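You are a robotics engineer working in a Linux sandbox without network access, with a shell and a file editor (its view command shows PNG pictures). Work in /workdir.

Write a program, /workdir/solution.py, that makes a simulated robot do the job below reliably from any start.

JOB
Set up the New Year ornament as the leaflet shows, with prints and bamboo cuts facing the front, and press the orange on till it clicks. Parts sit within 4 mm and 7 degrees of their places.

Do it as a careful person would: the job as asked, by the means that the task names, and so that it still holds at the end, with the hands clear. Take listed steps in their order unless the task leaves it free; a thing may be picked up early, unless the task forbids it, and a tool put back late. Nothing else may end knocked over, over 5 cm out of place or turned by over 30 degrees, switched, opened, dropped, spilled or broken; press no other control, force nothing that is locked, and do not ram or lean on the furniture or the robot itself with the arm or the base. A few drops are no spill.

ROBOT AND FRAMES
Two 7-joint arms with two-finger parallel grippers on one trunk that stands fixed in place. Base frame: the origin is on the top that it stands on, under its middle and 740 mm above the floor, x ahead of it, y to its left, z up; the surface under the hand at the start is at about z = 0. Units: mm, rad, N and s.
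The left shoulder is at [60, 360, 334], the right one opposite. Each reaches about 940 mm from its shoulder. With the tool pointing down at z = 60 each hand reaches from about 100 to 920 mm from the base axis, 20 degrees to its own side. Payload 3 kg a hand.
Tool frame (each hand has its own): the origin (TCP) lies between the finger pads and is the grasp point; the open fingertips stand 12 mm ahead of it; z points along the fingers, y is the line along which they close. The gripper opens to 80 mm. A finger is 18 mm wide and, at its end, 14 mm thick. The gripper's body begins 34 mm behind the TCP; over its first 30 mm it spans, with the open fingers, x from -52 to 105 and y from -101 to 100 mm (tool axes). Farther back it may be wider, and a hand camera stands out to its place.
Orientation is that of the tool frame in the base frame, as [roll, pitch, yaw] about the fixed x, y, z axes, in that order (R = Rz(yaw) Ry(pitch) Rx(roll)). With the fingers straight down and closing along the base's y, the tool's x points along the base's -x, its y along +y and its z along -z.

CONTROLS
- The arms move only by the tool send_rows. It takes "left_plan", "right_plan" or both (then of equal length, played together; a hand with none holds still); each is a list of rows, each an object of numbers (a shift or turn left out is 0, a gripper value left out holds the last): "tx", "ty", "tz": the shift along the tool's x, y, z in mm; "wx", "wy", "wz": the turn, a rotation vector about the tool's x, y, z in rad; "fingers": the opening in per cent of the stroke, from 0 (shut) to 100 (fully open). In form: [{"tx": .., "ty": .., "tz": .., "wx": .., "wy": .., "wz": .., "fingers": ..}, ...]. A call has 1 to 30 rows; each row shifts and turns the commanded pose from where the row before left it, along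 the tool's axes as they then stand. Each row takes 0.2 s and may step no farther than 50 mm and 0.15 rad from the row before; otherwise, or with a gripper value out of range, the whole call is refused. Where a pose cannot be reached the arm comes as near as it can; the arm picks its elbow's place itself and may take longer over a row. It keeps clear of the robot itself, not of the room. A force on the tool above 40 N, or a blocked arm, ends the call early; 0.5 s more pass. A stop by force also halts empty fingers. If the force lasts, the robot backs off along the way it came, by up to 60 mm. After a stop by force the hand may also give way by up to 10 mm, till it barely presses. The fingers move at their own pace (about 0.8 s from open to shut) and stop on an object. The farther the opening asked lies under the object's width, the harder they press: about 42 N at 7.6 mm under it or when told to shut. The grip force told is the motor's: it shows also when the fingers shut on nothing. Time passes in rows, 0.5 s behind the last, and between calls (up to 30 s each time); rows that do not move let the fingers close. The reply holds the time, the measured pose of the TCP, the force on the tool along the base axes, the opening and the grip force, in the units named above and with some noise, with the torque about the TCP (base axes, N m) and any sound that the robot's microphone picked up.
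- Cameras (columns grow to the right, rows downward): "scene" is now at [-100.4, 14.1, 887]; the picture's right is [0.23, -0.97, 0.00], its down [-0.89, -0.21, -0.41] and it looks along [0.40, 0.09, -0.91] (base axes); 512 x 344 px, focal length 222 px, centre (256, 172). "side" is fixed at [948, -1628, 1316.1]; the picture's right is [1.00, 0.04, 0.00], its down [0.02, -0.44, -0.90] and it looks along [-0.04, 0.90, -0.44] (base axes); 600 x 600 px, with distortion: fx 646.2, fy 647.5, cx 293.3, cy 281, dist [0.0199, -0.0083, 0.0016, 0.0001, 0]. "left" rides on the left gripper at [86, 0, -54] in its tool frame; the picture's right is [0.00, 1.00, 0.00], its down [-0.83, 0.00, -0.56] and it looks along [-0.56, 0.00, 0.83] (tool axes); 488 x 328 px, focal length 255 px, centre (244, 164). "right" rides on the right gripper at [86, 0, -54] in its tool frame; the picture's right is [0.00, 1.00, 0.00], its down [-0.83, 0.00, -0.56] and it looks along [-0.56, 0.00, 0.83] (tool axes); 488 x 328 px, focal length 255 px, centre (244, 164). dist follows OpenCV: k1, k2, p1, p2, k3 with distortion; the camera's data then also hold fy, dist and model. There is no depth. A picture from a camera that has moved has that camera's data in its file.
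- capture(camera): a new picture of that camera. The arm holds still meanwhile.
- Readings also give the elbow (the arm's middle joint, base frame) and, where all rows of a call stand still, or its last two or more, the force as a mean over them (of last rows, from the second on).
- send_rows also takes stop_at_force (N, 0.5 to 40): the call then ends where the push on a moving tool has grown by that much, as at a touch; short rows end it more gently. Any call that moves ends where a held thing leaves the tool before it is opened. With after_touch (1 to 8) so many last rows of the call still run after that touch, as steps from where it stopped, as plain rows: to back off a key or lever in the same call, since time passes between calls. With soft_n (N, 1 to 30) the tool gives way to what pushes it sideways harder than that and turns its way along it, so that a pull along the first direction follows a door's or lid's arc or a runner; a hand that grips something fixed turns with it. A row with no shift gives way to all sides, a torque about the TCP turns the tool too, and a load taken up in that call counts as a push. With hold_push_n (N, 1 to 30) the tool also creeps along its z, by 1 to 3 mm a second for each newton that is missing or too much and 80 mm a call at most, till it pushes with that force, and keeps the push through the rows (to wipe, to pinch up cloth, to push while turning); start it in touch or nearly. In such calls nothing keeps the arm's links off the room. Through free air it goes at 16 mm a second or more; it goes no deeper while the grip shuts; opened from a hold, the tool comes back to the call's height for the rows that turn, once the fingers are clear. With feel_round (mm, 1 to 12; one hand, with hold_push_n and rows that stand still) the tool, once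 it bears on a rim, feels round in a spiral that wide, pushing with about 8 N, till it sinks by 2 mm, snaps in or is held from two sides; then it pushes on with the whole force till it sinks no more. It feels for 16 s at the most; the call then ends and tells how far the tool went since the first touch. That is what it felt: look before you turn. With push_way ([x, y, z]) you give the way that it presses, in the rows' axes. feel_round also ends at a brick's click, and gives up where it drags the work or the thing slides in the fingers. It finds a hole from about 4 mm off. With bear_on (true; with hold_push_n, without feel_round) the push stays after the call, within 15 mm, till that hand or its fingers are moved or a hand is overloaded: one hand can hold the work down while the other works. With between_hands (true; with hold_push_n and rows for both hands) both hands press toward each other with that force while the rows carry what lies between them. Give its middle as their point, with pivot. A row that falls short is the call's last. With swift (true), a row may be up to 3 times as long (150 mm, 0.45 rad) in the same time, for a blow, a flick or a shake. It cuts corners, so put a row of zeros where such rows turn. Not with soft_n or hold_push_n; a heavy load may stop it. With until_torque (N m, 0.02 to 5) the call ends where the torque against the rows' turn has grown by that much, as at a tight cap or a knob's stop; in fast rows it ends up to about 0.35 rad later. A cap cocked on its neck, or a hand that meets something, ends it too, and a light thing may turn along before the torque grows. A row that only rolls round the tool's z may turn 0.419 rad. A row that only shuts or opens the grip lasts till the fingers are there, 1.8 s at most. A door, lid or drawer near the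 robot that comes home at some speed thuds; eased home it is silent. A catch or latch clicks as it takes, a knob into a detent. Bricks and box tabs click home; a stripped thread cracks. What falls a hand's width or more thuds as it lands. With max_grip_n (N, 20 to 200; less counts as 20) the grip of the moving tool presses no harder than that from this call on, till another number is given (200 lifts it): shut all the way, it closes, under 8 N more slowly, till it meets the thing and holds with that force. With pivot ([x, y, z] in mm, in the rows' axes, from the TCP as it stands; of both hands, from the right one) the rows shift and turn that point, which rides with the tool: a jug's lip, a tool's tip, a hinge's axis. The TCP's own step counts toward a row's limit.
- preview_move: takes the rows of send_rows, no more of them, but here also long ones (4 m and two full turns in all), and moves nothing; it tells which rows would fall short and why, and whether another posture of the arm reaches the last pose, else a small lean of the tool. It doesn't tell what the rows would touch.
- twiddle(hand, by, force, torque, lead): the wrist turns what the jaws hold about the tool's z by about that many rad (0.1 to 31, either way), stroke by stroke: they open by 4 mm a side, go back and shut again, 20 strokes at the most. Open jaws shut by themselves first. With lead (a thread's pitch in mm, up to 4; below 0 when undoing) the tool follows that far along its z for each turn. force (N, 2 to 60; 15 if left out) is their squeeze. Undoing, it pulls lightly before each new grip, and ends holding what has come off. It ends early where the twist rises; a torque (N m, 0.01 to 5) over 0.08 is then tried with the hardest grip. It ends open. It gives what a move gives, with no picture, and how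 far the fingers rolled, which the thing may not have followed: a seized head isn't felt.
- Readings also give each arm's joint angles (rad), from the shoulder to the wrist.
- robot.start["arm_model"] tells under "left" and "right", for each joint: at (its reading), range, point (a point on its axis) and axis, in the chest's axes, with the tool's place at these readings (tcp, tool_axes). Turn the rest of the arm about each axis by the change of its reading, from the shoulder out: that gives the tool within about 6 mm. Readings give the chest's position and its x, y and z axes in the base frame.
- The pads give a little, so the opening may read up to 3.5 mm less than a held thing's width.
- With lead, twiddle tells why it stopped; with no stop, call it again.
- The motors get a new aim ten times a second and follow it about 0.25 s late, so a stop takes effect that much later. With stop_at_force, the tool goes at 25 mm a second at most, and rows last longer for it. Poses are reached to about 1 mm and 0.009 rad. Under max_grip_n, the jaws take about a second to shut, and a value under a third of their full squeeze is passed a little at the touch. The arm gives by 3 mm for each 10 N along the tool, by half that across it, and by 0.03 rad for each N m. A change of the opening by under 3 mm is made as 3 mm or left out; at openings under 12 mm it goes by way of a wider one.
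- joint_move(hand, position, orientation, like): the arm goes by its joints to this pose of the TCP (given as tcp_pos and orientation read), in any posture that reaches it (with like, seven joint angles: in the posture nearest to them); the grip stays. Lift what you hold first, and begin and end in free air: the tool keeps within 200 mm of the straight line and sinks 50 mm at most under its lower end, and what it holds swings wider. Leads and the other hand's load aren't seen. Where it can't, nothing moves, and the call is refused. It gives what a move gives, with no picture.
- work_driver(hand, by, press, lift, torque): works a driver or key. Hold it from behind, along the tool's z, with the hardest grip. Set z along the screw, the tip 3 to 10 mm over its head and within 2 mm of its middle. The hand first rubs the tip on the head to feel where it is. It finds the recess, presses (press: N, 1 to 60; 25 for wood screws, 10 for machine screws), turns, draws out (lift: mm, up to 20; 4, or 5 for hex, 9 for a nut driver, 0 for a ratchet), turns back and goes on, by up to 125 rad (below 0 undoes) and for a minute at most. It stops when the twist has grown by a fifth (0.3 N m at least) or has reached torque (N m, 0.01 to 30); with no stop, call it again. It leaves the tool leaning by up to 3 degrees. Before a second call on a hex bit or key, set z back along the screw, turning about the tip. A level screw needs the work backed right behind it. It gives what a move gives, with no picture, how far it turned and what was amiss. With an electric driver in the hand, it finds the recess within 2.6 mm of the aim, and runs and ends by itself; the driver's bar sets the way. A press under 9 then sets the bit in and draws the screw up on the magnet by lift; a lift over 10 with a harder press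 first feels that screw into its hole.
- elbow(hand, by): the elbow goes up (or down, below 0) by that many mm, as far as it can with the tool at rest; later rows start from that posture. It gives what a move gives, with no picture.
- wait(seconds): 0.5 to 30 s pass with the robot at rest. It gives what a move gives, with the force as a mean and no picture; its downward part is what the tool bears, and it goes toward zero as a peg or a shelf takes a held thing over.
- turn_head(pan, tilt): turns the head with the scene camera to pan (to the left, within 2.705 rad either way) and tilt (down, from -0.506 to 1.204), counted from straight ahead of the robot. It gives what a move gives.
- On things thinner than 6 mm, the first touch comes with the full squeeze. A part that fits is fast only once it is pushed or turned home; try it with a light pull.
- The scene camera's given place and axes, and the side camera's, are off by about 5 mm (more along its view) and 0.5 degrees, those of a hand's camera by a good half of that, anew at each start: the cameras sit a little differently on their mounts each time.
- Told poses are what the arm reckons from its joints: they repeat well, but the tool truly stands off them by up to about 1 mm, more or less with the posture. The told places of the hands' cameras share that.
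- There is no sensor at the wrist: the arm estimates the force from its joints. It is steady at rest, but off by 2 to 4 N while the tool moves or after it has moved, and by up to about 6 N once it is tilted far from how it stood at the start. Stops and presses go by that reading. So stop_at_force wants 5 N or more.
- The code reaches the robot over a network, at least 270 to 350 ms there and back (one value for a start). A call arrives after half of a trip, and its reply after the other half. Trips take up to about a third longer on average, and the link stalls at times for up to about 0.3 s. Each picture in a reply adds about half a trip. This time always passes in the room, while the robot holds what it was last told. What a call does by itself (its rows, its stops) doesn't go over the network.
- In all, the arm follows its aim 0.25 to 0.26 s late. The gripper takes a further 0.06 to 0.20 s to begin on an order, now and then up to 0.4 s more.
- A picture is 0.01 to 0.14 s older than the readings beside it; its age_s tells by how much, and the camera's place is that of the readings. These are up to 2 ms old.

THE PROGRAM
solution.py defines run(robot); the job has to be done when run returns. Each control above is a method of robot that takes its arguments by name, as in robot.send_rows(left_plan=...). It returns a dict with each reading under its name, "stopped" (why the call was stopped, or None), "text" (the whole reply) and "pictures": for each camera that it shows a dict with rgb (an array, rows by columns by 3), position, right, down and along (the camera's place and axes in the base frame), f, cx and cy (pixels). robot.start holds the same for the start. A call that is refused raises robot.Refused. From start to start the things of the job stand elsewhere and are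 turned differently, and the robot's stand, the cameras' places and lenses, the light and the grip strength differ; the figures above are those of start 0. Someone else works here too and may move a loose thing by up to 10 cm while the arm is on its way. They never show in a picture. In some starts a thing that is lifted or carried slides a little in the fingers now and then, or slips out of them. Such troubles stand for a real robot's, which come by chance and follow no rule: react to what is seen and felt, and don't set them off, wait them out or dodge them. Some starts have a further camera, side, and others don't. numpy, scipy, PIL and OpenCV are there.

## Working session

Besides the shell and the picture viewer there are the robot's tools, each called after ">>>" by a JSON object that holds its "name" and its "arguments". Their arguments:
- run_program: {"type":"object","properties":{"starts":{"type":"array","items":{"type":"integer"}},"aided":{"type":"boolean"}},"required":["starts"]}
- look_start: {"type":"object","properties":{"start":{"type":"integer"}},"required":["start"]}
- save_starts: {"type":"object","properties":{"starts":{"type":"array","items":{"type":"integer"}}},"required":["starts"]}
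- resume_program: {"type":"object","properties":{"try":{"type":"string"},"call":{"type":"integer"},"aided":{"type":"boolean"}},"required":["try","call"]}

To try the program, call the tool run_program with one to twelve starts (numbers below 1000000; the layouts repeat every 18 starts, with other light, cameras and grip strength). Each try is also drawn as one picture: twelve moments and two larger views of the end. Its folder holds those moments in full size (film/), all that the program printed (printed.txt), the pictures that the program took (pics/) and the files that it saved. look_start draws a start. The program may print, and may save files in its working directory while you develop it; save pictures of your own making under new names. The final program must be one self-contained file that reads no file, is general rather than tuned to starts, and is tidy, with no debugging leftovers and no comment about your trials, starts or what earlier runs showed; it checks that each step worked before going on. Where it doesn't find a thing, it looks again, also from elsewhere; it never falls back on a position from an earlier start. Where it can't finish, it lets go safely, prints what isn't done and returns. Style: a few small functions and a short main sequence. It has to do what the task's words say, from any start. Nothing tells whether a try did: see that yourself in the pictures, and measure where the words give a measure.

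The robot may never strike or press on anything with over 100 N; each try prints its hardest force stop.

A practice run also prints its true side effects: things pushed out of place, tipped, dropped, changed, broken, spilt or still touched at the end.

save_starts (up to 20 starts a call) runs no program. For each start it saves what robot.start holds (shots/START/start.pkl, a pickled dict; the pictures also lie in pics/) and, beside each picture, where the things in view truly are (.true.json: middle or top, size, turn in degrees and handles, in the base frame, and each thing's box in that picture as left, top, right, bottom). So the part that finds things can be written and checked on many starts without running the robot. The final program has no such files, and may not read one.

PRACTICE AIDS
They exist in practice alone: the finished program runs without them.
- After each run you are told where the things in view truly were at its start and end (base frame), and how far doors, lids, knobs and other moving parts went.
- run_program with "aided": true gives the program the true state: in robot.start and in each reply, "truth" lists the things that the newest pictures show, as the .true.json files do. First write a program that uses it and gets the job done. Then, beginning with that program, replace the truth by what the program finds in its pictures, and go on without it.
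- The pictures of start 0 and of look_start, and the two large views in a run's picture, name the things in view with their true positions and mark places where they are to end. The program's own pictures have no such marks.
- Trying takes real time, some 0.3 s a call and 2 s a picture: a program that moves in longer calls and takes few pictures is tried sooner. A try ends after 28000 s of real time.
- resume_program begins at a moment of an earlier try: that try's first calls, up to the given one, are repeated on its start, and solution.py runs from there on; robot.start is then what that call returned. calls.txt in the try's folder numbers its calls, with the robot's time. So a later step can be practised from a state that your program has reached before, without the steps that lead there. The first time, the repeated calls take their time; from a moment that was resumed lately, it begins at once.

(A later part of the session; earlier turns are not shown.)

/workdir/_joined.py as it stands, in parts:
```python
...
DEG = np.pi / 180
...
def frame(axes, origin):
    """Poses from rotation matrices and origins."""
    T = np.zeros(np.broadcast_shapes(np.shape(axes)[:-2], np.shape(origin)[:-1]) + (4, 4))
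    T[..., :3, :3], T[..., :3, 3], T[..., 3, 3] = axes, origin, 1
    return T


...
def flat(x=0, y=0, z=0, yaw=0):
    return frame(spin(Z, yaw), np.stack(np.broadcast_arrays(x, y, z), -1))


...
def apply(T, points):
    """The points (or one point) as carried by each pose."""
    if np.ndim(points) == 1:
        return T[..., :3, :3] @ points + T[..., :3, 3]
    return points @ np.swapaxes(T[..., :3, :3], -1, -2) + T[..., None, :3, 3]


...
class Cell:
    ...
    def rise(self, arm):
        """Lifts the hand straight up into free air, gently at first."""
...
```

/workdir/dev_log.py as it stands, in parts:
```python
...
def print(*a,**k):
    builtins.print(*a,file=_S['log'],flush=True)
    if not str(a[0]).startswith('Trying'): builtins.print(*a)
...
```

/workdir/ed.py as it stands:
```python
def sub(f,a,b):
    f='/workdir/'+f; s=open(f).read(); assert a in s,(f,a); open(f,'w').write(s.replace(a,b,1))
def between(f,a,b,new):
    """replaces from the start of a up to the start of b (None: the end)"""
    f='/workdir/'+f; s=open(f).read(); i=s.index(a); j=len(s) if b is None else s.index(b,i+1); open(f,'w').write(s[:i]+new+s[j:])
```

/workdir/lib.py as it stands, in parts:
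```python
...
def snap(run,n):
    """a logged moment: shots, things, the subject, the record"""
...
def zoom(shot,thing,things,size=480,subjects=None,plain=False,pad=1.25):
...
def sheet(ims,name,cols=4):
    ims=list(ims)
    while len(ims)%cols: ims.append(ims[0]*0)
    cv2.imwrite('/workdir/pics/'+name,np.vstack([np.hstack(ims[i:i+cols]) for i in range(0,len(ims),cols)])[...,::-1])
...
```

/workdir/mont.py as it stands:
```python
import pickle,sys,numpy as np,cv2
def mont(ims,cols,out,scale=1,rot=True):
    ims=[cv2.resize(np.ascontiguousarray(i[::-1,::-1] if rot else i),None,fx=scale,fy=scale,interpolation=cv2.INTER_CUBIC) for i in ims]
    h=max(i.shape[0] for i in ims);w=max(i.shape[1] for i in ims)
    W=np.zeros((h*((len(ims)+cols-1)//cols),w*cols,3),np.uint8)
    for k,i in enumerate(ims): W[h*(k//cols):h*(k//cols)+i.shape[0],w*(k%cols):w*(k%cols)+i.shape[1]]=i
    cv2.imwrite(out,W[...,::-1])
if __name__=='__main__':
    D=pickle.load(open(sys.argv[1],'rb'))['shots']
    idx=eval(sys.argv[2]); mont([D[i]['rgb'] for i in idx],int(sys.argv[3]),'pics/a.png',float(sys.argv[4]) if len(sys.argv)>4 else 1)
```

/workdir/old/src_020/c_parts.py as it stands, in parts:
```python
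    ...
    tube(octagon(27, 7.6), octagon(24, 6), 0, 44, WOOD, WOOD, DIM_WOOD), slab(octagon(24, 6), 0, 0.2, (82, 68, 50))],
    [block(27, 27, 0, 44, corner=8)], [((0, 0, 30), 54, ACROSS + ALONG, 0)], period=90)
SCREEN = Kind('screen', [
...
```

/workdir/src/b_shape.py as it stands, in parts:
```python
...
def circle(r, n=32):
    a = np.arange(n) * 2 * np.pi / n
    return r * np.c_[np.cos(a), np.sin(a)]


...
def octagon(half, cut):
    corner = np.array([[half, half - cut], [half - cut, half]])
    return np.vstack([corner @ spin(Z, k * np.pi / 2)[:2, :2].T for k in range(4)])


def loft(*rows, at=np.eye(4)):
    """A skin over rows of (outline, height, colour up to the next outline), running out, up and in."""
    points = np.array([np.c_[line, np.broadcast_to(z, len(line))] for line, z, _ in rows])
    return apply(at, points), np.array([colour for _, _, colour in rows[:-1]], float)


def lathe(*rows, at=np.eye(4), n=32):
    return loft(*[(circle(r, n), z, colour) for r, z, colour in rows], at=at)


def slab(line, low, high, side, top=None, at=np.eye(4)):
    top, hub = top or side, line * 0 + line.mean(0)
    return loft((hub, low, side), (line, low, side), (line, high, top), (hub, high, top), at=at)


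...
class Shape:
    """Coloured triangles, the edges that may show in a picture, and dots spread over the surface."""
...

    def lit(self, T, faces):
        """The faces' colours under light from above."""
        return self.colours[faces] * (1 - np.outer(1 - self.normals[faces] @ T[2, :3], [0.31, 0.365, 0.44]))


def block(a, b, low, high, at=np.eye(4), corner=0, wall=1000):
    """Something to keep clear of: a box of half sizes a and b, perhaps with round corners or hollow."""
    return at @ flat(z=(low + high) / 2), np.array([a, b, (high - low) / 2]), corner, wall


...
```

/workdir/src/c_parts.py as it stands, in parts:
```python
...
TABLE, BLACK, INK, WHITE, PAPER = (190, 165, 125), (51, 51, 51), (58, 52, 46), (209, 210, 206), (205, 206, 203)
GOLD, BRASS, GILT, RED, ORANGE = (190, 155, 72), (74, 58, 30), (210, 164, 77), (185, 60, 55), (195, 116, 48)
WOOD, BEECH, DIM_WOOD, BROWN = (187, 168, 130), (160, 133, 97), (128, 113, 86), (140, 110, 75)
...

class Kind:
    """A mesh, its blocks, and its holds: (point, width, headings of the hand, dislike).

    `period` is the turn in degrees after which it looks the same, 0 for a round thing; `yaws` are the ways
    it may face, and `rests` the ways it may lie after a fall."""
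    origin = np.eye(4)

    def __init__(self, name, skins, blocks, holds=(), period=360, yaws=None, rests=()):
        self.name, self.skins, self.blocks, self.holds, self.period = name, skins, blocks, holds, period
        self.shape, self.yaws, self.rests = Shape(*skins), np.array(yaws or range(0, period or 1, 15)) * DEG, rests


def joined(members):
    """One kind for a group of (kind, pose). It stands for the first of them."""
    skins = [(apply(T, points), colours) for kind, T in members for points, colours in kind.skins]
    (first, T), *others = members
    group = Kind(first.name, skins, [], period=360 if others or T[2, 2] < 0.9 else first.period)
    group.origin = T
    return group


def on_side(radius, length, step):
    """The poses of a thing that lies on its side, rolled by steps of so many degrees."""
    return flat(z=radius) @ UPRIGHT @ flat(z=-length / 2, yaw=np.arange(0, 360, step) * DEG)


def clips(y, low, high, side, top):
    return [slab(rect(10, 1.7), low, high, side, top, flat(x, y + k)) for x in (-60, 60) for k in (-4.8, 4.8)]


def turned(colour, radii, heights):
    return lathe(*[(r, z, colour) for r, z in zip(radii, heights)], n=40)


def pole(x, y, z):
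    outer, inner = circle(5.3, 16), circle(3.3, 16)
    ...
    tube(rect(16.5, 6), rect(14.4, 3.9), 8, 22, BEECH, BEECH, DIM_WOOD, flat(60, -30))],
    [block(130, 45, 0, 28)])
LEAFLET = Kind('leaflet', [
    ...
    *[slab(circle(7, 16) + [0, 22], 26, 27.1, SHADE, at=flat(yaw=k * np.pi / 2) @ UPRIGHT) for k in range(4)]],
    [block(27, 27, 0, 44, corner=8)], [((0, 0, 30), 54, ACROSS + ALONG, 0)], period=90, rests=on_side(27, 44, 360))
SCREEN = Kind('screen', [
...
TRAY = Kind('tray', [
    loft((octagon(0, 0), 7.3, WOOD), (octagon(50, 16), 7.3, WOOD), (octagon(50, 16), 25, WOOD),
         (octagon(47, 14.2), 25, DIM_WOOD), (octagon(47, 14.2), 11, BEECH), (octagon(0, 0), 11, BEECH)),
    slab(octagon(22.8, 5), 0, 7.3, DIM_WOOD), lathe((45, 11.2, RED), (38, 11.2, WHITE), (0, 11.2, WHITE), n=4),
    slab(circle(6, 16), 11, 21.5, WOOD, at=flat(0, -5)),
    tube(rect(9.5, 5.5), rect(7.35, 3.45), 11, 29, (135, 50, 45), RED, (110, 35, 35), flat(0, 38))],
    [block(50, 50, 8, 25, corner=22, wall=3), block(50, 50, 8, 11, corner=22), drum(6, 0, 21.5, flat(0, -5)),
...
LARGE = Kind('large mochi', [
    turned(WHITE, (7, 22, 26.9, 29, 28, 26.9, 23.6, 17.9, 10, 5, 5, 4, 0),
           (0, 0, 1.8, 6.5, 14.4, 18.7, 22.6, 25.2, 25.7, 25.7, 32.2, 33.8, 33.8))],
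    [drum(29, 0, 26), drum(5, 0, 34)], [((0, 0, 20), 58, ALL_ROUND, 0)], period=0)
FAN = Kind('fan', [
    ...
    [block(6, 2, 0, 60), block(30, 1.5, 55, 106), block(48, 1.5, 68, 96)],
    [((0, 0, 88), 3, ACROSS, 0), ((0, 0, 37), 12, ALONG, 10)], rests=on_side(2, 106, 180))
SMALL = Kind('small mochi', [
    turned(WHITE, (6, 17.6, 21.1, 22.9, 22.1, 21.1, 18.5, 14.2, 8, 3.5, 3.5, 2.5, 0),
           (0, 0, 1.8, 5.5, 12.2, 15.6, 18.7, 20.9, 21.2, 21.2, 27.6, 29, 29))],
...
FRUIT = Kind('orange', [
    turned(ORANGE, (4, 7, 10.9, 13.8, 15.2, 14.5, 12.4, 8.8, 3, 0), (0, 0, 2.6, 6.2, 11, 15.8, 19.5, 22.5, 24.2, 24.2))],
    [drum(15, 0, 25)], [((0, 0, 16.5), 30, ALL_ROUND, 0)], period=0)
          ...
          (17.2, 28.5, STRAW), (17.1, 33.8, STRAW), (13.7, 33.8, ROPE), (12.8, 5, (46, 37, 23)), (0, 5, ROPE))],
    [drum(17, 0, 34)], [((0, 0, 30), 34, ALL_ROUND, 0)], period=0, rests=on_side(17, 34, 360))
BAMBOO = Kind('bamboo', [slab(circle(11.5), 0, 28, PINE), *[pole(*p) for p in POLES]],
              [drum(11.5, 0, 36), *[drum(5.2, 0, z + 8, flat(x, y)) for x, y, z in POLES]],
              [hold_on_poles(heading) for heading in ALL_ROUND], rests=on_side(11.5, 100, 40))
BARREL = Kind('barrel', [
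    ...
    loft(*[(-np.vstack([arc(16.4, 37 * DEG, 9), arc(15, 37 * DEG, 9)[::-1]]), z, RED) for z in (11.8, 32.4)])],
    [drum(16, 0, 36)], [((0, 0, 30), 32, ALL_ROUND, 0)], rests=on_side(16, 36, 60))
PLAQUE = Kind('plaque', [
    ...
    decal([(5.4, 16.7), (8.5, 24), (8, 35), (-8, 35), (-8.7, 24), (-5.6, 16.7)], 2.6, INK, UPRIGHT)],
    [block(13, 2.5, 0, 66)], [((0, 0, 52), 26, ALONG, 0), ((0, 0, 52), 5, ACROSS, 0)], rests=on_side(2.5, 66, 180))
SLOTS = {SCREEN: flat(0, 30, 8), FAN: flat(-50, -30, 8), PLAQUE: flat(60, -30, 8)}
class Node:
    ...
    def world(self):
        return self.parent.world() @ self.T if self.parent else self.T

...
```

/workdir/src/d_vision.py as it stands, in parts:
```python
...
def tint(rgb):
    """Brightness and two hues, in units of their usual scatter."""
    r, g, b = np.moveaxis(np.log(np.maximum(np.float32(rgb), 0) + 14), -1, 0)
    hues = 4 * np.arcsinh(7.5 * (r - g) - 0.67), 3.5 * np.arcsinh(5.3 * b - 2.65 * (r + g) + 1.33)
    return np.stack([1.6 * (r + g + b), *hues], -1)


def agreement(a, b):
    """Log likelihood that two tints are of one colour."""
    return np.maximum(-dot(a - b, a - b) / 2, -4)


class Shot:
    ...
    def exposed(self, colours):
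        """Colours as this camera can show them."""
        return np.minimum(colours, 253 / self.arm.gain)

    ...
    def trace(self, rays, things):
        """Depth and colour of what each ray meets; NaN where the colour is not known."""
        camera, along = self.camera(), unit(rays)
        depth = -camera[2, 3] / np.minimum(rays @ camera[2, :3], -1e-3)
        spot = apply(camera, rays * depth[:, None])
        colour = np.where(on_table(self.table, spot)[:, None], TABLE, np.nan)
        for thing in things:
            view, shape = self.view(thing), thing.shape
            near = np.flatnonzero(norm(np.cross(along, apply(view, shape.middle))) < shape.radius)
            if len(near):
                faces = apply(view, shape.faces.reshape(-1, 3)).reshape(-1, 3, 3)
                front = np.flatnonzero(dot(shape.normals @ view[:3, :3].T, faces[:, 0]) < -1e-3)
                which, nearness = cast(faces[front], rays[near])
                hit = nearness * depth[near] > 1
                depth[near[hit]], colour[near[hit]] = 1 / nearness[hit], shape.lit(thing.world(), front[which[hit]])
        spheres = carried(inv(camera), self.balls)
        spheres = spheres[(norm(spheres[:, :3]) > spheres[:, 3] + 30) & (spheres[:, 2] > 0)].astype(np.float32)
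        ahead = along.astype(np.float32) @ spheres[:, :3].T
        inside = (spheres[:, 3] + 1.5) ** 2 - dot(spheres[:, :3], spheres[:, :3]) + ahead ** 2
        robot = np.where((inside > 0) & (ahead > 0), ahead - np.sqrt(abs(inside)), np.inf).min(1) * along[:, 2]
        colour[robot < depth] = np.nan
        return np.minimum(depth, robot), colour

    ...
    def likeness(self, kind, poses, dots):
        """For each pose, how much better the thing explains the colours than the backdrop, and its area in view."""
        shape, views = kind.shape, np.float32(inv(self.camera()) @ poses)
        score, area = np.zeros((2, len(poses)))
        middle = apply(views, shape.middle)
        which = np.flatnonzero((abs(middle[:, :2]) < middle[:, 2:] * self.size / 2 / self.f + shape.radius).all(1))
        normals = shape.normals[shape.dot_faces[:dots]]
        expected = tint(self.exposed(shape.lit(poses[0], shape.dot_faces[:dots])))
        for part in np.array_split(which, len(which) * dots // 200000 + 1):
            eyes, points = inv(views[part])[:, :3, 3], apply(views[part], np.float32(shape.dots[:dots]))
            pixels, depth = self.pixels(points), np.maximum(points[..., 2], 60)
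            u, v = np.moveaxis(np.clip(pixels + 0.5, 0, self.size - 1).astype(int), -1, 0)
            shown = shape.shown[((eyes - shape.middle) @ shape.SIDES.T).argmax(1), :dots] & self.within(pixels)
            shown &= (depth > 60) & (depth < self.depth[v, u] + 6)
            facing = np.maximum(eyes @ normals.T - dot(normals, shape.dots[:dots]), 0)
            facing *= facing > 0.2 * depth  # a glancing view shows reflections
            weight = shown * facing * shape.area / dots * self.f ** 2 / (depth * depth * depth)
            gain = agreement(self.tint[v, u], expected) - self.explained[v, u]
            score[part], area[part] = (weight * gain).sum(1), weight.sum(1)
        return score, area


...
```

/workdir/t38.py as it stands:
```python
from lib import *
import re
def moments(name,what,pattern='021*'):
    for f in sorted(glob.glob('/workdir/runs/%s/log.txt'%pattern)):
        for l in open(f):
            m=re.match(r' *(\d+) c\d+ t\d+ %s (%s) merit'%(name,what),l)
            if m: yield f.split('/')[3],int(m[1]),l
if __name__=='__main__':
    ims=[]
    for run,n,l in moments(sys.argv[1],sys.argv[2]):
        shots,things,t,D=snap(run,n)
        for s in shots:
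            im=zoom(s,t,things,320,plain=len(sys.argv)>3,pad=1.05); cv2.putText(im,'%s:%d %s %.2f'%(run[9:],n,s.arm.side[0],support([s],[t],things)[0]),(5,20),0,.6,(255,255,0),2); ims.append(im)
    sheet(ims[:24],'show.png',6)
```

```bash
cd /workdir && grep -h -E "under" runs/024_*/log.txt | cut -c1-140; grep -h "^truth" runs/024_start19/log.txt | head -3
```

```text
  6 c106 t408 small mochi under merit -0.10 l0.34/38 r0.74/38 miss  err [-0.   0.8 -0. ] yaw -0 tilt 130/130 slip [ 0. -0. -0.  0.  0.  0.]
 19 c201 t582 tub under merit -0.06 r0.34/59 l0.66/74 miss  err [-0.7 -0.2  0.9] yaw 0 tilt 130/130 slip [ 0.  0. -0.  0.  0.  0.]
 26 c253 t683 orange under merit -0.45 r0.26/27 l0.00/0 miss  err [-0.1 -1.3  1.7] yaw -0 tilt 130/131 slip [ 0. -0.  0.  0.  0.  0.]
 33 c300 t777 tray under merit -0.12 r0.33/172 l0.56/157 miss  err [-0.2  0.2 -0.1] yaw -108 tilt 130/130 slip [-0.  0.  0.  0.  0.  0.]
 40 c350 t874 foot under merit -0.01 r0.95/349 l0.02/219 miss  err [-0.  -0.1  0.5] yaw -40 tilt 130/130 slip [ 0.  0. -0.  0.  0.  0.]
 46 c389 t958 large mochi under merit 0.13 l0.61/101 r0.89/46 miss  err [  92.5 -248.1  264.8] yaw -0 tilt 130/0 slip [ 0.  0. -0.  0.  0.  
 54 c444 t1106 tub under merit 0.10 l0.65/57 r0.74/70 miss  err [ 175.2 -185.9  266.8] yaw -0 tilt 130/91 slip [-0. -0.  0.  0.  0.  0.]
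  6 c108 t401 large mochi under merit -0.31 l0.32/96 r0.12/50 miss  err [1.2 1.  1.2] yaw -0 tilt 130/131 slip [ 0. -0. -0.  0.  0.  0.]
 19 c218 t608 tray under merit -0.04 r0.32/235 l0.68/149 miss  err [-0.8 -0.2  0.4] yaw 50 tilt 130/130 slip [0. 0. 0. 0. 0. 0.]
 28 c306 t762 barrel under merit -0.45 r0.24/38 l0.21/24 miss  err [-0.1 -1.1  0.7] yaw -51 tilt 130/130 slip [-0.  0.  0.  0.  0.  0.]
 33 c335 t824 foot under merit -0.08 l0.75/370 r0.06/231 miss  err [-0.1 -1.1 -0.1] yaw 0 tilt 130/130 slip [ 0.  0. -0.  0.  0.  0.]
 52 c480 t1102 tub under merit 0.06 r0.78/59 l0.67/75 miss  err [-1.1 -0.2 -0.4] yaw 0 tilt 130/130 slip [-0. -0.  0.  0.  0.  0.]
 59 c536 t1213 tub under merit 0.06 r0.77/43 l0.65/75 miss  err [ 0.4 -0.7  0. ] yaw 0 tilt 130/130 slip [0. 0. 0. 0. 0. 0.]
 66 c591 t1317 small mochi under merit -0.14 r0.20/49 l0.93/30 miss  err [ 0.3 -0.4 -0.1] yaw -0 tilt 130/130 slip [-0. -0.  0.  0.  0.  0.]
  6 c108 t423 tray under merit -0.10 r0.29/235 l0.41/175 miss  err [ 0.3 -0.1 -0.4] yaw -108 tilt 130/130 slip [ 0.  0. -0.  0.  0.  0.]
 19 c210 t591 small mochi under merit -0.15 r0.00/6 l0.77/48 miss  err [ 0.  -0.1 -0.7] yaw 0 tilt 130/130 slip [ 0. -0.  0.  0.  0.  0.]
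 26 c275 t694 tub under merit 0.19 r0.68/28 l0.82/194 miss  err [-0.6  0.  -1. ] yaw -0 tilt 130/130 slip [-0.  0.  0.  0.  0.  0.]
 33 c329 t798 large mochi under merit -0.02 r0.41/130 l0.92/61 miss  err [ 0.2  0.1 -0.6] yaw 0 tilt 130/130 slip [ 0.  0. -0.  0.  0.  0.]
 40 c385 t904 foot under merit -0.01 l0.88/349 r0.07/175 miss  err [ 0.8 -0.   0.5] yaw -40 tilt 130/130 slip [ 0.  0. -0.  0.  0.  0.]
 59 c515 t1124 barrel under merit -0.15 l0.77/93 r0.00/41 miss  err [-0.5  0.8 -0. ] yaw 103 tilt 130/131 slip [ 0. -0.  0.  0.  0.  0.]
truth {'name': 'greeting plaque', 'centre': [365.0, 399.0, 13.0], 'size': [26.0, 5.0, 66.0], 'yaw': 130.0, 'tilt': 90, 'foot_top_z': [0.0, 26.0]}
truth {'name': 'bamboo bundle', 'centre': [194.0, 293.0, 11.0], 'size': [23.0, 23.0, 100.0], 'yaw': 81.0, 'tilt': 91, 'foot_top_z': [-6.0, 28.0]}
truth {'name': 'offering tray', 'centre': [240.0, -111.0, 27.0], 'size': [100.0, 100.0, 29.0], 'yaw': 163.0, 'tilt': 23, 'foot_top_z': [-6.0, 60.0]}
```

```bash
cd /workdir && export OMP_NUM_THREADS=1 OPENBLAS_NUM_THREADS=1 && cat > t57.py <<'E'
from lib import *
from t38 import moments
ims=[]
for name in ('small mochi','large mochi','orange','tub','barrel','tray','foot'):
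    k=0
    for run,n,l in moments(name,'under','024*'):
        shots,things,t,D=snap(run,n); s=shots[0]
        if k<2:
            for plain in (1,0):
                im=zoom(s,t,things,360,plain=plain,pad=1.1); cv2.putText(im,'%s %s:%d'%(name,run[9:],n),(5,20),0,.6,(255,255,0),2); ims.append(im)
        k+=1
    while len(ims)%4: ims.append(ims[0]*0)
sheet(ims[:16],'show.png',4); sheet(ims[16:],'show2.png',4)
E
python t57.py
```

```text
(no output)
```

View /workdir/pics/show.png

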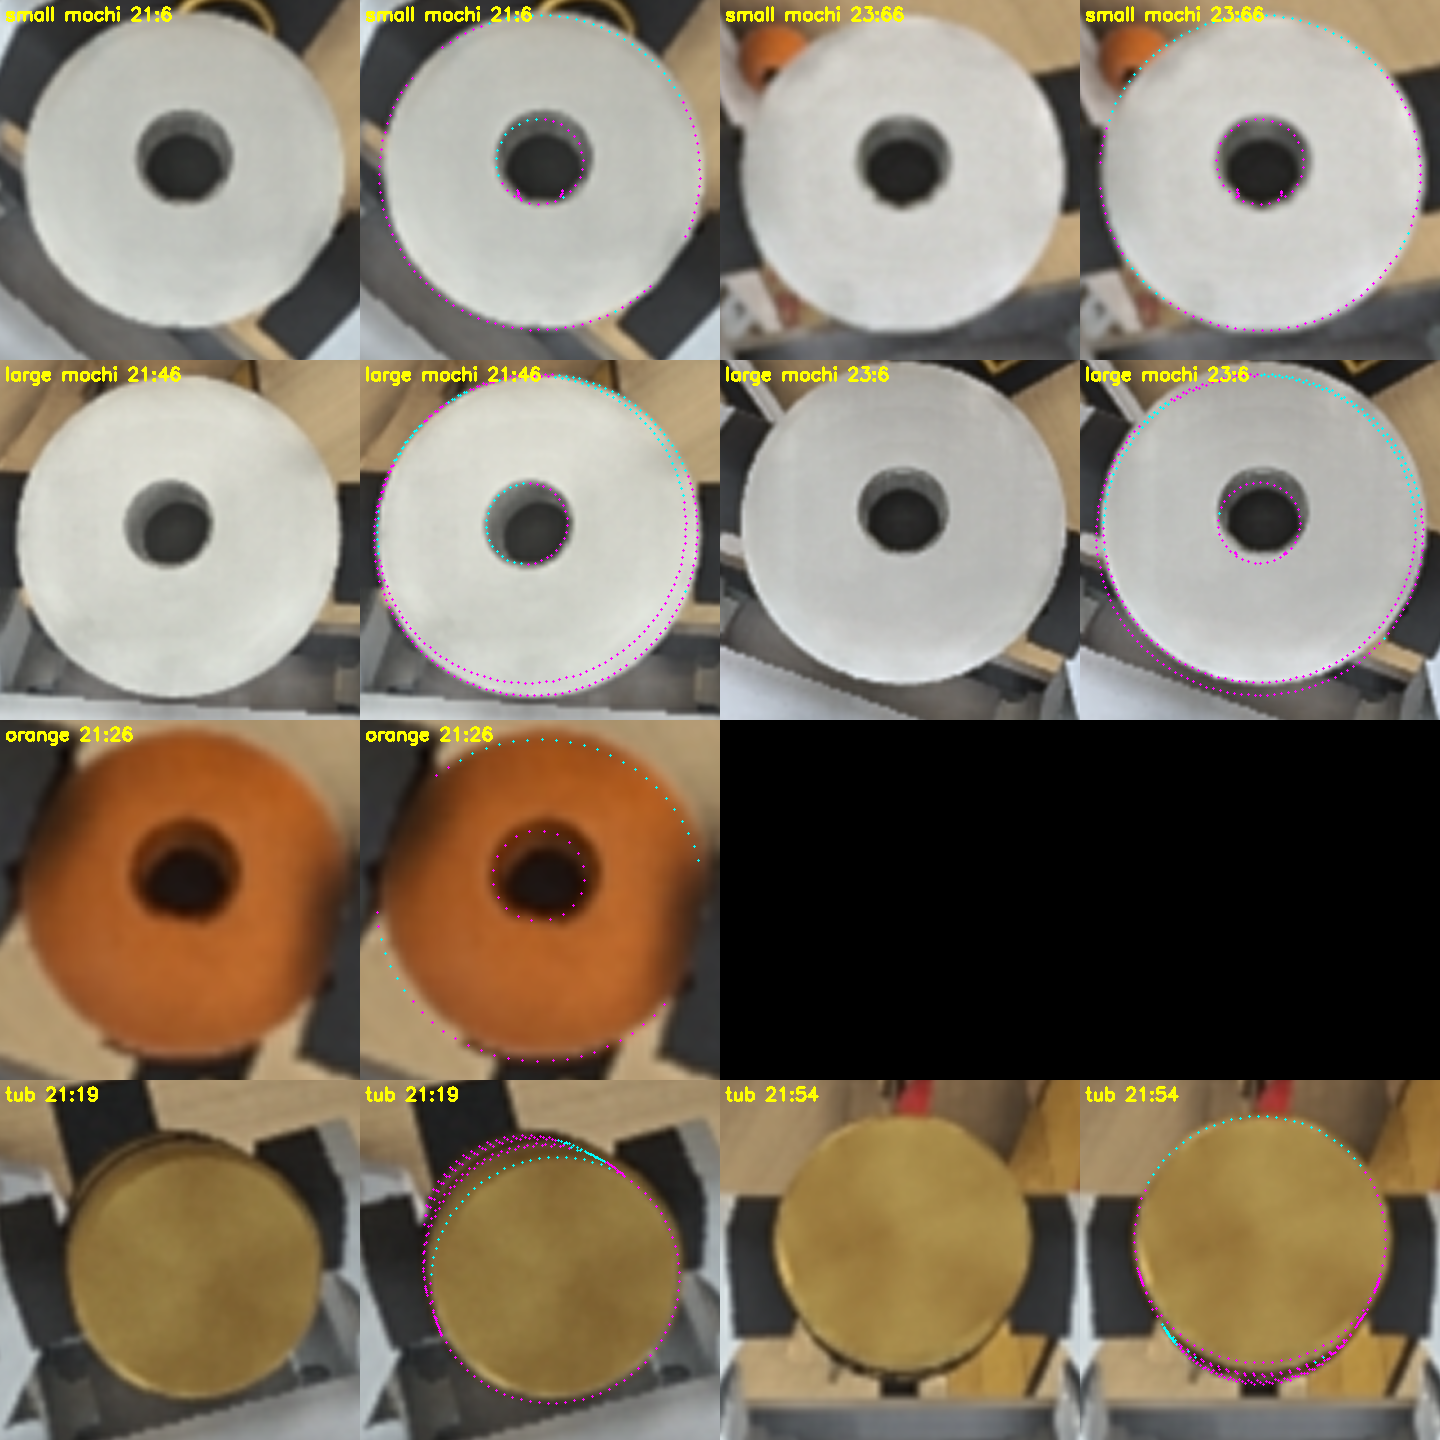

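View /workdir/pics/show2.png

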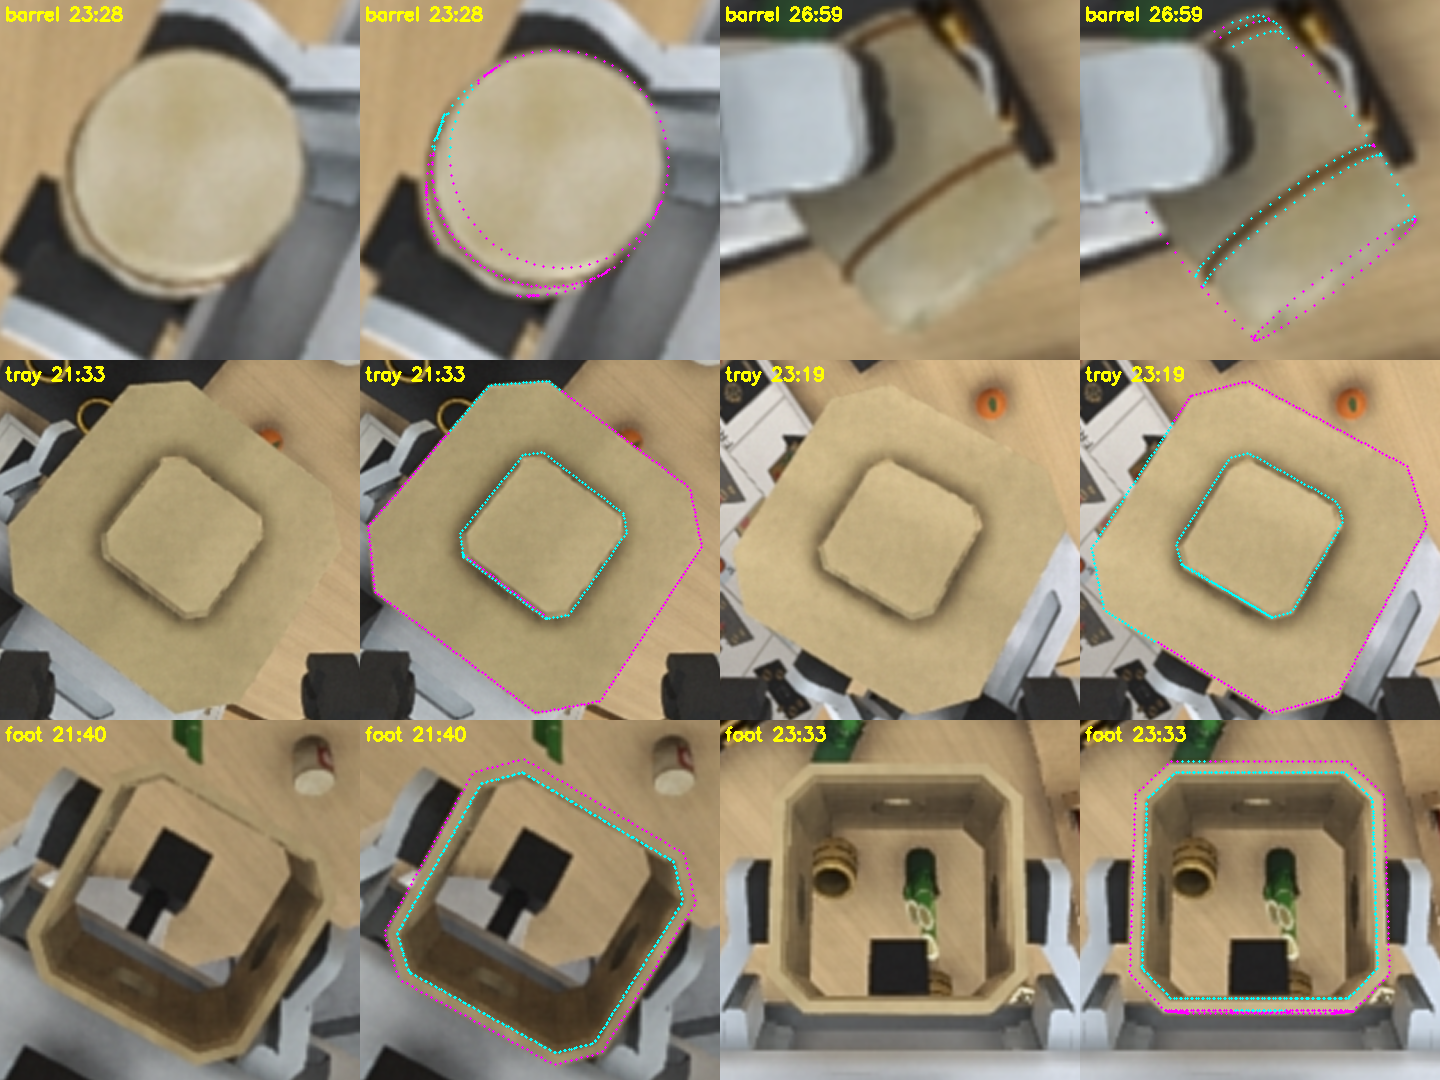

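```bash
cd /workdir && export OMP_NUM_THREADS=1 OPENBLAS_NUM_THREADS=1 && cat > t58.py <<'E'
import glob,re,collections
R=collections.defaultdict(list)
for f in sorted(glob.glob('runs/024*/log.txt')):
    mode=None; last=None
    for l in open(f):
        if l.startswith('mode'): mode=int(l.split()[1])
        if l.startswith('dropped'):
            if last: R[last[0],mode==1].append('?')
            m=re.match(r'dropped (.*) \[(.*)\]',l); last=m[1],[float(x) for x in m[2].split()]
        if l.startswith('truth'):
            u=eval(l[6:]); d=((u['centre'][0]-last[1][0])**2+(u['centre'][1]-last[1][1])**2)**.5
            R[last[0],mode==1].append('%d/z%d/d%d'%(u['tilt'],u['centre'][2],d)); last=None
for k in sorted(R): print(k,' '.join(R[k]))
E
python t58.py
```

```text
('bamboo', False) 93/z11/d145 92/z22/d33 92/z11/d168 90/z25/d50 94/z24/d60 91/z11/d84 93/z11/d144 92/z25/d61 91/z11/d105 79/z21/d88 93/z11/d158 99/z19/d120
('bamboo', True) 91/z11/d91 0/z64/d0 93/z11/d99 91/z11/d93 0/z50/d0 91/z11/d88 ?
('barrel', False) 86/z16/d295 86/z16/d242 0/z-722/d638
('barrel', True) 86/z16/d34 86/z16/d74 ?
('foot', False) ? 180/z30/d54 90/z27/d178 90/z27/d129 90/z27/d355 171/z40/d115
('foot', True) 180/z22/d99 0/z22/d15 90/z27/d65 0/z22/d0 ?
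('large mochi', False) ? 0/z17/d168 0/z17/d239 151/z17/d82 151/z17/d42 13/z22/d33
('large mochi', True) 0/z17/d131 0/z31/d23 0/z17/d4 0/z17/d78 0/z31/d1
('orange', False) 0/z12/d4 180/z12/d263 0/z12/d337 180/z12/d21 0/z12/d7
('orange', True) 42/z14/d9 0/z12/d327 0/z12/d1 154/z27/d52 ?
('plaque', False) ? 90/z3/d19 90/z3/d72 90/z17/d27 90/z3/d95 90/z3/d27
('plaque', True) 90/z13/d55 0/z33/d9 0/z47/d0 0/z33/d0
('screen', False) 97/z36/d13 89/z36/d44 90/z31/d147 72/z21/d149 84/z24/d136
('screen', True) 79/z22/d79 76/z17/d54 83/z45/d41 72/z21/d65
('small mochi', False) 0/z15/d53 20/z34/d23 147/z14/d65 30/z22/d29 147/z14/d103 0/z15/d109
('small mochi', True) 147/z14/d35 147/z14/d4 0/z15/d10 0/z23/d16
('tray', False) 7/z36/d9 0/z15/d21 0/z15/d177 12/z19/d71 0/z15/d141 8/z37/d44 0/z15/d109
('tray', True) 23/z27/d23 177/z13/d114 7/z17/d9 0/z15/d18 167/z24/d131
('tub', False) 91/z17/d124 ? 91/z17/d73 92/z17/d65 92/z17/d98 91/z17/d65 0/z17/d38 91/z17/d141 0/z17/d131 92/z17/d68 91/z17/d83 91/z31/d38 91/z-723/d1260
('tub', True) 0/z17/d19 0/z17/d0 0/z17/d0 92/z17/d70 91/z17/d104 0/z17/d0 90/z17/d139 ?
```

```bash
cd /workdir && export OMP_NUM_THREADS=1 OPENBLAS_NUM_THREADS=1 && cat > t59.py <<'E'
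from lib import *
from t38 import moments
ims=[]
for run,n,l in list(moments('orange','near','024*'))+list(moments('orange','take','023*'))[:8]:
    shots,things,t,D=snap(run,n)
    for s in shots:
        im=zoom(s,t,things,240,plain=1,pad=1.1); cv2.putText(im,'%s:%d'%(run[9:],n),(5,20),0,.6,(255,255,0),2); ims.append(im)
sheet(ims[:30],'show.png',6)
E
python t59.py
```

```text
(no output)
```

View /workdir/pics/show.png

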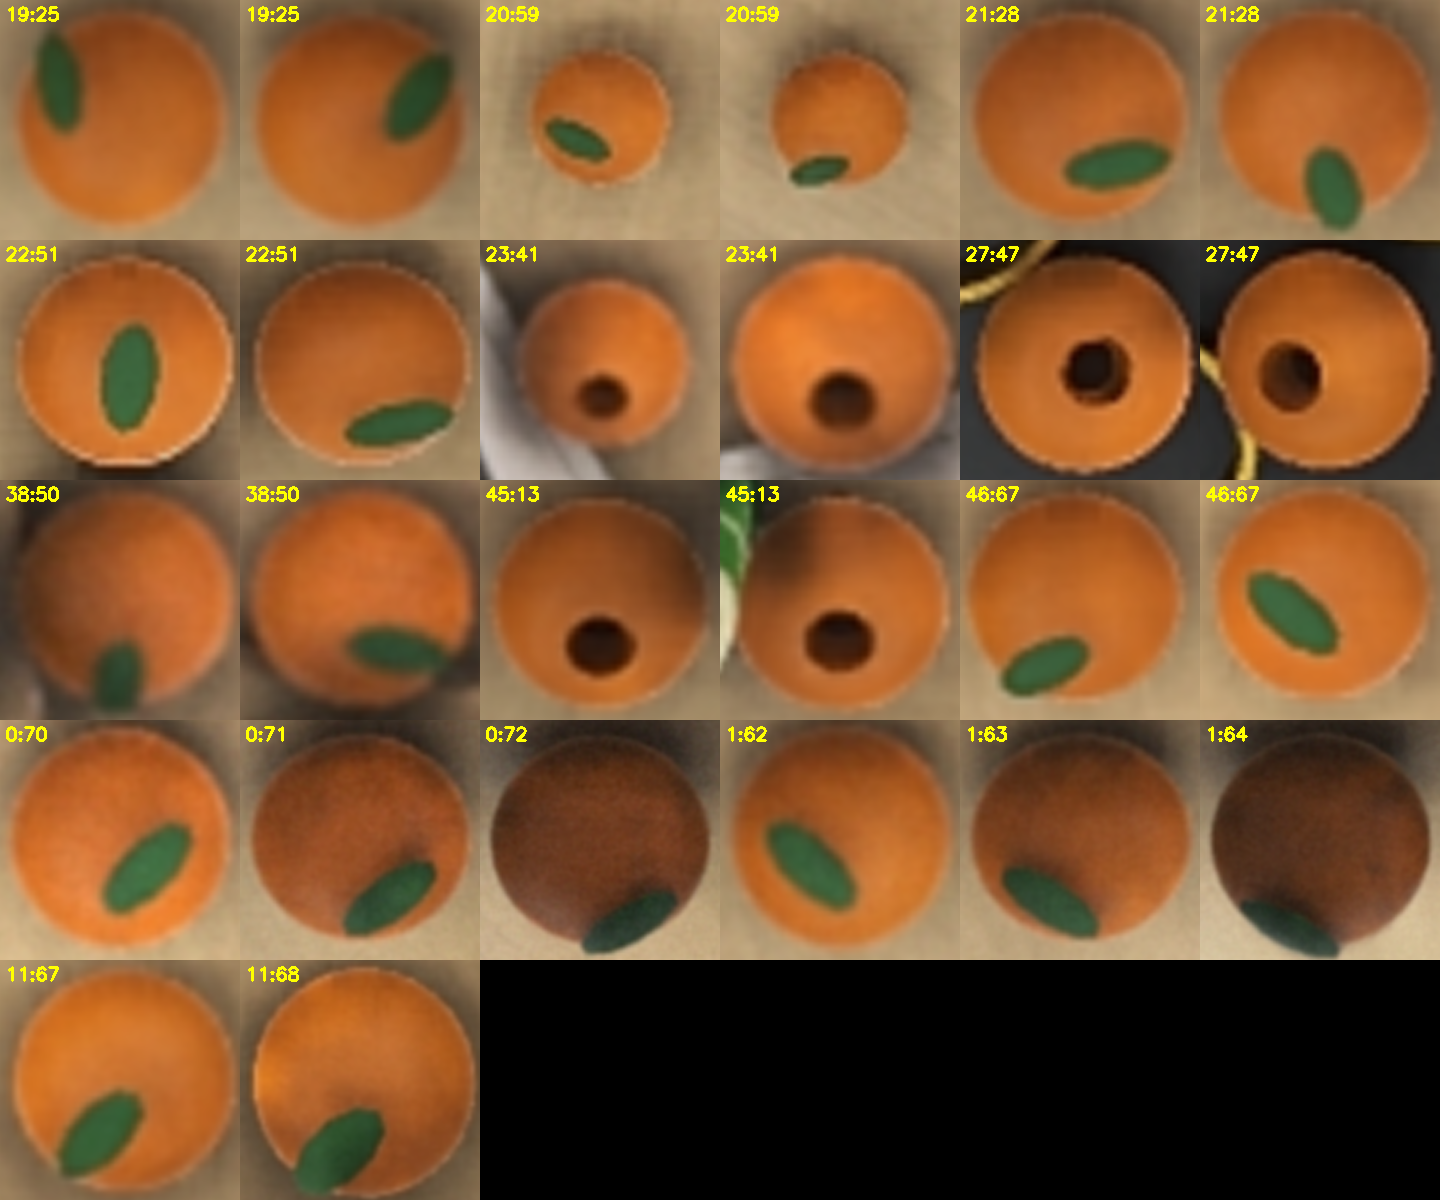

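```bash
cd /workdir && cat ed.py && cat > e1.py <<'E'
from ed import *
sub('src/b_shape.py','''    def lit(self, T, faces):
        """The faces' colours under light from above."""
        return self.colours[faces] * (1 - np.outer(1 - self.normals[faces] @ T[2, :3], [0.31, 0.365, 0.44]))
''','''    def lit(self, faces, rise):
        """The faces' colours under light from above, where their normals rise by so much."""
        return self.colours[faces] * (1 - (1 - rise[..., None]) * [0.31, 0.365, 0.44])
''')
sub('src/d_vision.py','''                depth[near[hit]], colour[near[hit]] = 1 / nearness[hit], shape.lit(thing.world(), front[which[hit]])
''','''                met = front[which[hit]]
                depth[near[hit]] = 1 / nearness[hit]
                colour[near[hit]] = shape.lit(met, shape.normals[met] @ thing.world()[2, :3])
''')
sub('src/d_vision.py','''        expected = tint(self.exposed(shape.lit(poses[0], shape.dot_faces[:dots])))
''','''        tints = tint(self.exposed(shape.lit(shape.dot_faces[:dots], np.linspace(-1, 1, 21)[:, None])))
''')
sub('src/d_vision.py','''            gain = agreement(self.tint[v, u], expected) - self.explained[v, u]
''','''            expected = tints[(poses[part, 2, :3] @ normals.T * 10 + 10.5).astype(int), np.arange(dots)]
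            gain = agreement(self.tint[v, u], expected) - self.explained[v, u]
''')
f='src/c_parts.py'
between(f,'class Kind:','def clips(','''class Kind:
    """A mesh, its blocks, and its holds: (point, width, headings of the hand, dislike).

    `period` is the turn in degrees after which it looks the same, 0 for a round thing; `yaws` are the ways
    it may face."""

    def __init__(self, name, skins, blocks, holds=(), period=360, yaws=None):
        self.name, self.skins, self.blocks, self.holds, self.period = name, skins, blocks, holds, period
        self.shape, self.yaws = Shape(*skins), np.array(yaws or range(0, period or 1, 15)) * DEG

    def resting(self, axes):
        """The poses in which the thing, turned so, just touches the floor with its middle over the origin."""
        lowest = (axes[..., 2, :] @ self.shape.corners.T).min(-1)
        return frame(axes, -axes @ self.shape.middle * [1, 1, 0] - lowest[..., None] * Z)


def joined(members):
    """One kind for a group of (kind, pose). It stands for the first of them."""
    skins = [(apply(T, points), colours) for kind, T in members for points, colours in kind.skins]
    return Kind(members[0][0].name, skins, []) if members[1:] else members[0][0]


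''')
sub(f,'''def turned(colour, radii, heights):
    return lathe(*[(r, z, colour) for r, z in zip(radii, heights)], n=40)
''','''def turned(colour, radii, heights):
    """A round thing with a dark hole under it, as wide as the first radius."""
    hole = (0, 8, np.multiply(colour, 0.2)), (radii[0] - 1.2, 8, np.multiply(colour, 0.45))
    return lathe(*hole, *[(r, z, colour) for r, z in zip(radii, heights)], n=40)
''')
sub(f,'(7, 22, 26.9,','(7.7, 22, 26.9,'); sub(f,'(6, 17.6, 21.1,','(6.7, 17.6, 21.1,'); sub(f,'(4, 7, 10.9,','(4.7, 7, 10.9,')
sub(f,", period=90, rests=on_side(27, 44, 360))",", period=90)")
sub(f,", rests=on_side(2, 106, 180))",")"); sub(f,", period=0, rests=on_side(17, 34, 360))",", period=0)")
sub(f,", rests=on_side(11.5, 100, 40))",")"); sub(f,", rests=on_side(16, 36, 60))",")"); sub(f,", rests=on_side(2.5, 66, 180))",")")
sub(f,'''    loft((octagon(0, 0), 7.3, WOOD), (octagon(50, 16), 7.3, WOOD), (octagon(50, 16), 25, WOOD),
         (octagon(47, 14.2), 25, DIM_WOOD), (octagon(47, 14.2), 11, BEECH), (octagon(0, 0), 11, BEECH)),
    slab(octagon(22.8, 5), 0, 7.3, DIM_WOOD), lathe((45, 11.2, RED), (38, 11.2, WHITE), (0, 11.2, WHITE), n=4),
    slab(circle(6, 16), 11, 21.5, WOOD, at=flat(0, -5)),
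''','''    loft((octagon(0, 0), 0, WOOD), (octagon(22.8, 5), 0, DIM_WOOD), (octagon(22.8, 5), 7.3, DIM_WOOD),
         (octagon(26, 6), 7.3, WOOD), (octagon(50, 16), 7.3, WOOD), (octagon(50, 16), 25, WOOD),
         (octagon(47, 14.2), 25, DIM_WOOD), (octagon(47, 14.2), 11, BEECH), (octagon(0, 0), 11, BEECH)),
    lathe((45, 11.2, RED), (38, 11.2, WHITE), (0, 11.2, WHITE), n=4), slab(circle(6, 16), 11, 21.5, WOOD, at=flat(0, -5)),
''')
sub(f,"    [block(130, 45, 0, 28)])","    [block(130, 45, 0, 8), block(70, 7, 0, 28, flat(0, 30)), block(10, 6, 0, 26, flat(-50, -30)),\n     block(17, 6, 0, 22, flat(60, -30))])")
E
python e1.py; grep -n "upright()" src/*
```

```text
def sub(f,a,b):
    f='/workdir/'+f; s=open(f).read(); assert a in s,(f,a); open(f,'w').write(s.replace(a,b,1))
def between(f,a,b,new):
    """replaces from the start of a up to the start of b (None: the end)"""
    f='/workdir/'+f; s=open(f).read(); i=s.index(a); j=len(s) if b is None else s.index(b,i+1); open(f,'w').write(s[:i]+new+s[j:])
src/g_find.py:175:    fit(shots, group, cell.things, {thing: ON_TABLE if thing.upright() else leeway(3, 15, tilt=3)})
src/h_grasp.py:73:    holds, widths, *_ = grasps(thing.kind, not thing.upright())
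src/h_grasp.py:78:    holds, widths, *_ = grasps(thing.kind, not thing.upright())
src/h_grasp.py:87:        holds, widths, dislikes, family = grasps(thing.kind, not thing.upright())
src/h_grasp.py:128:    (holds, widths, *_), options = grasps(thing.kind, not thing.upright()), []
src/i_job.py:41:    play = leeway(1, 1, 0.5, 0.5) if thing.parent else leeway(2, 3, 0.7, 0.1) if thing.upright() else leeway(2, 8, tilt=2)
src/j_main.py:91:        if part.kind in (BAMBOO, BARREL) and part.upright():
src/j_main.py:112:        sure_of_front = thing.upright() or thing.kind not in (BAMBOO, BARREL)
```

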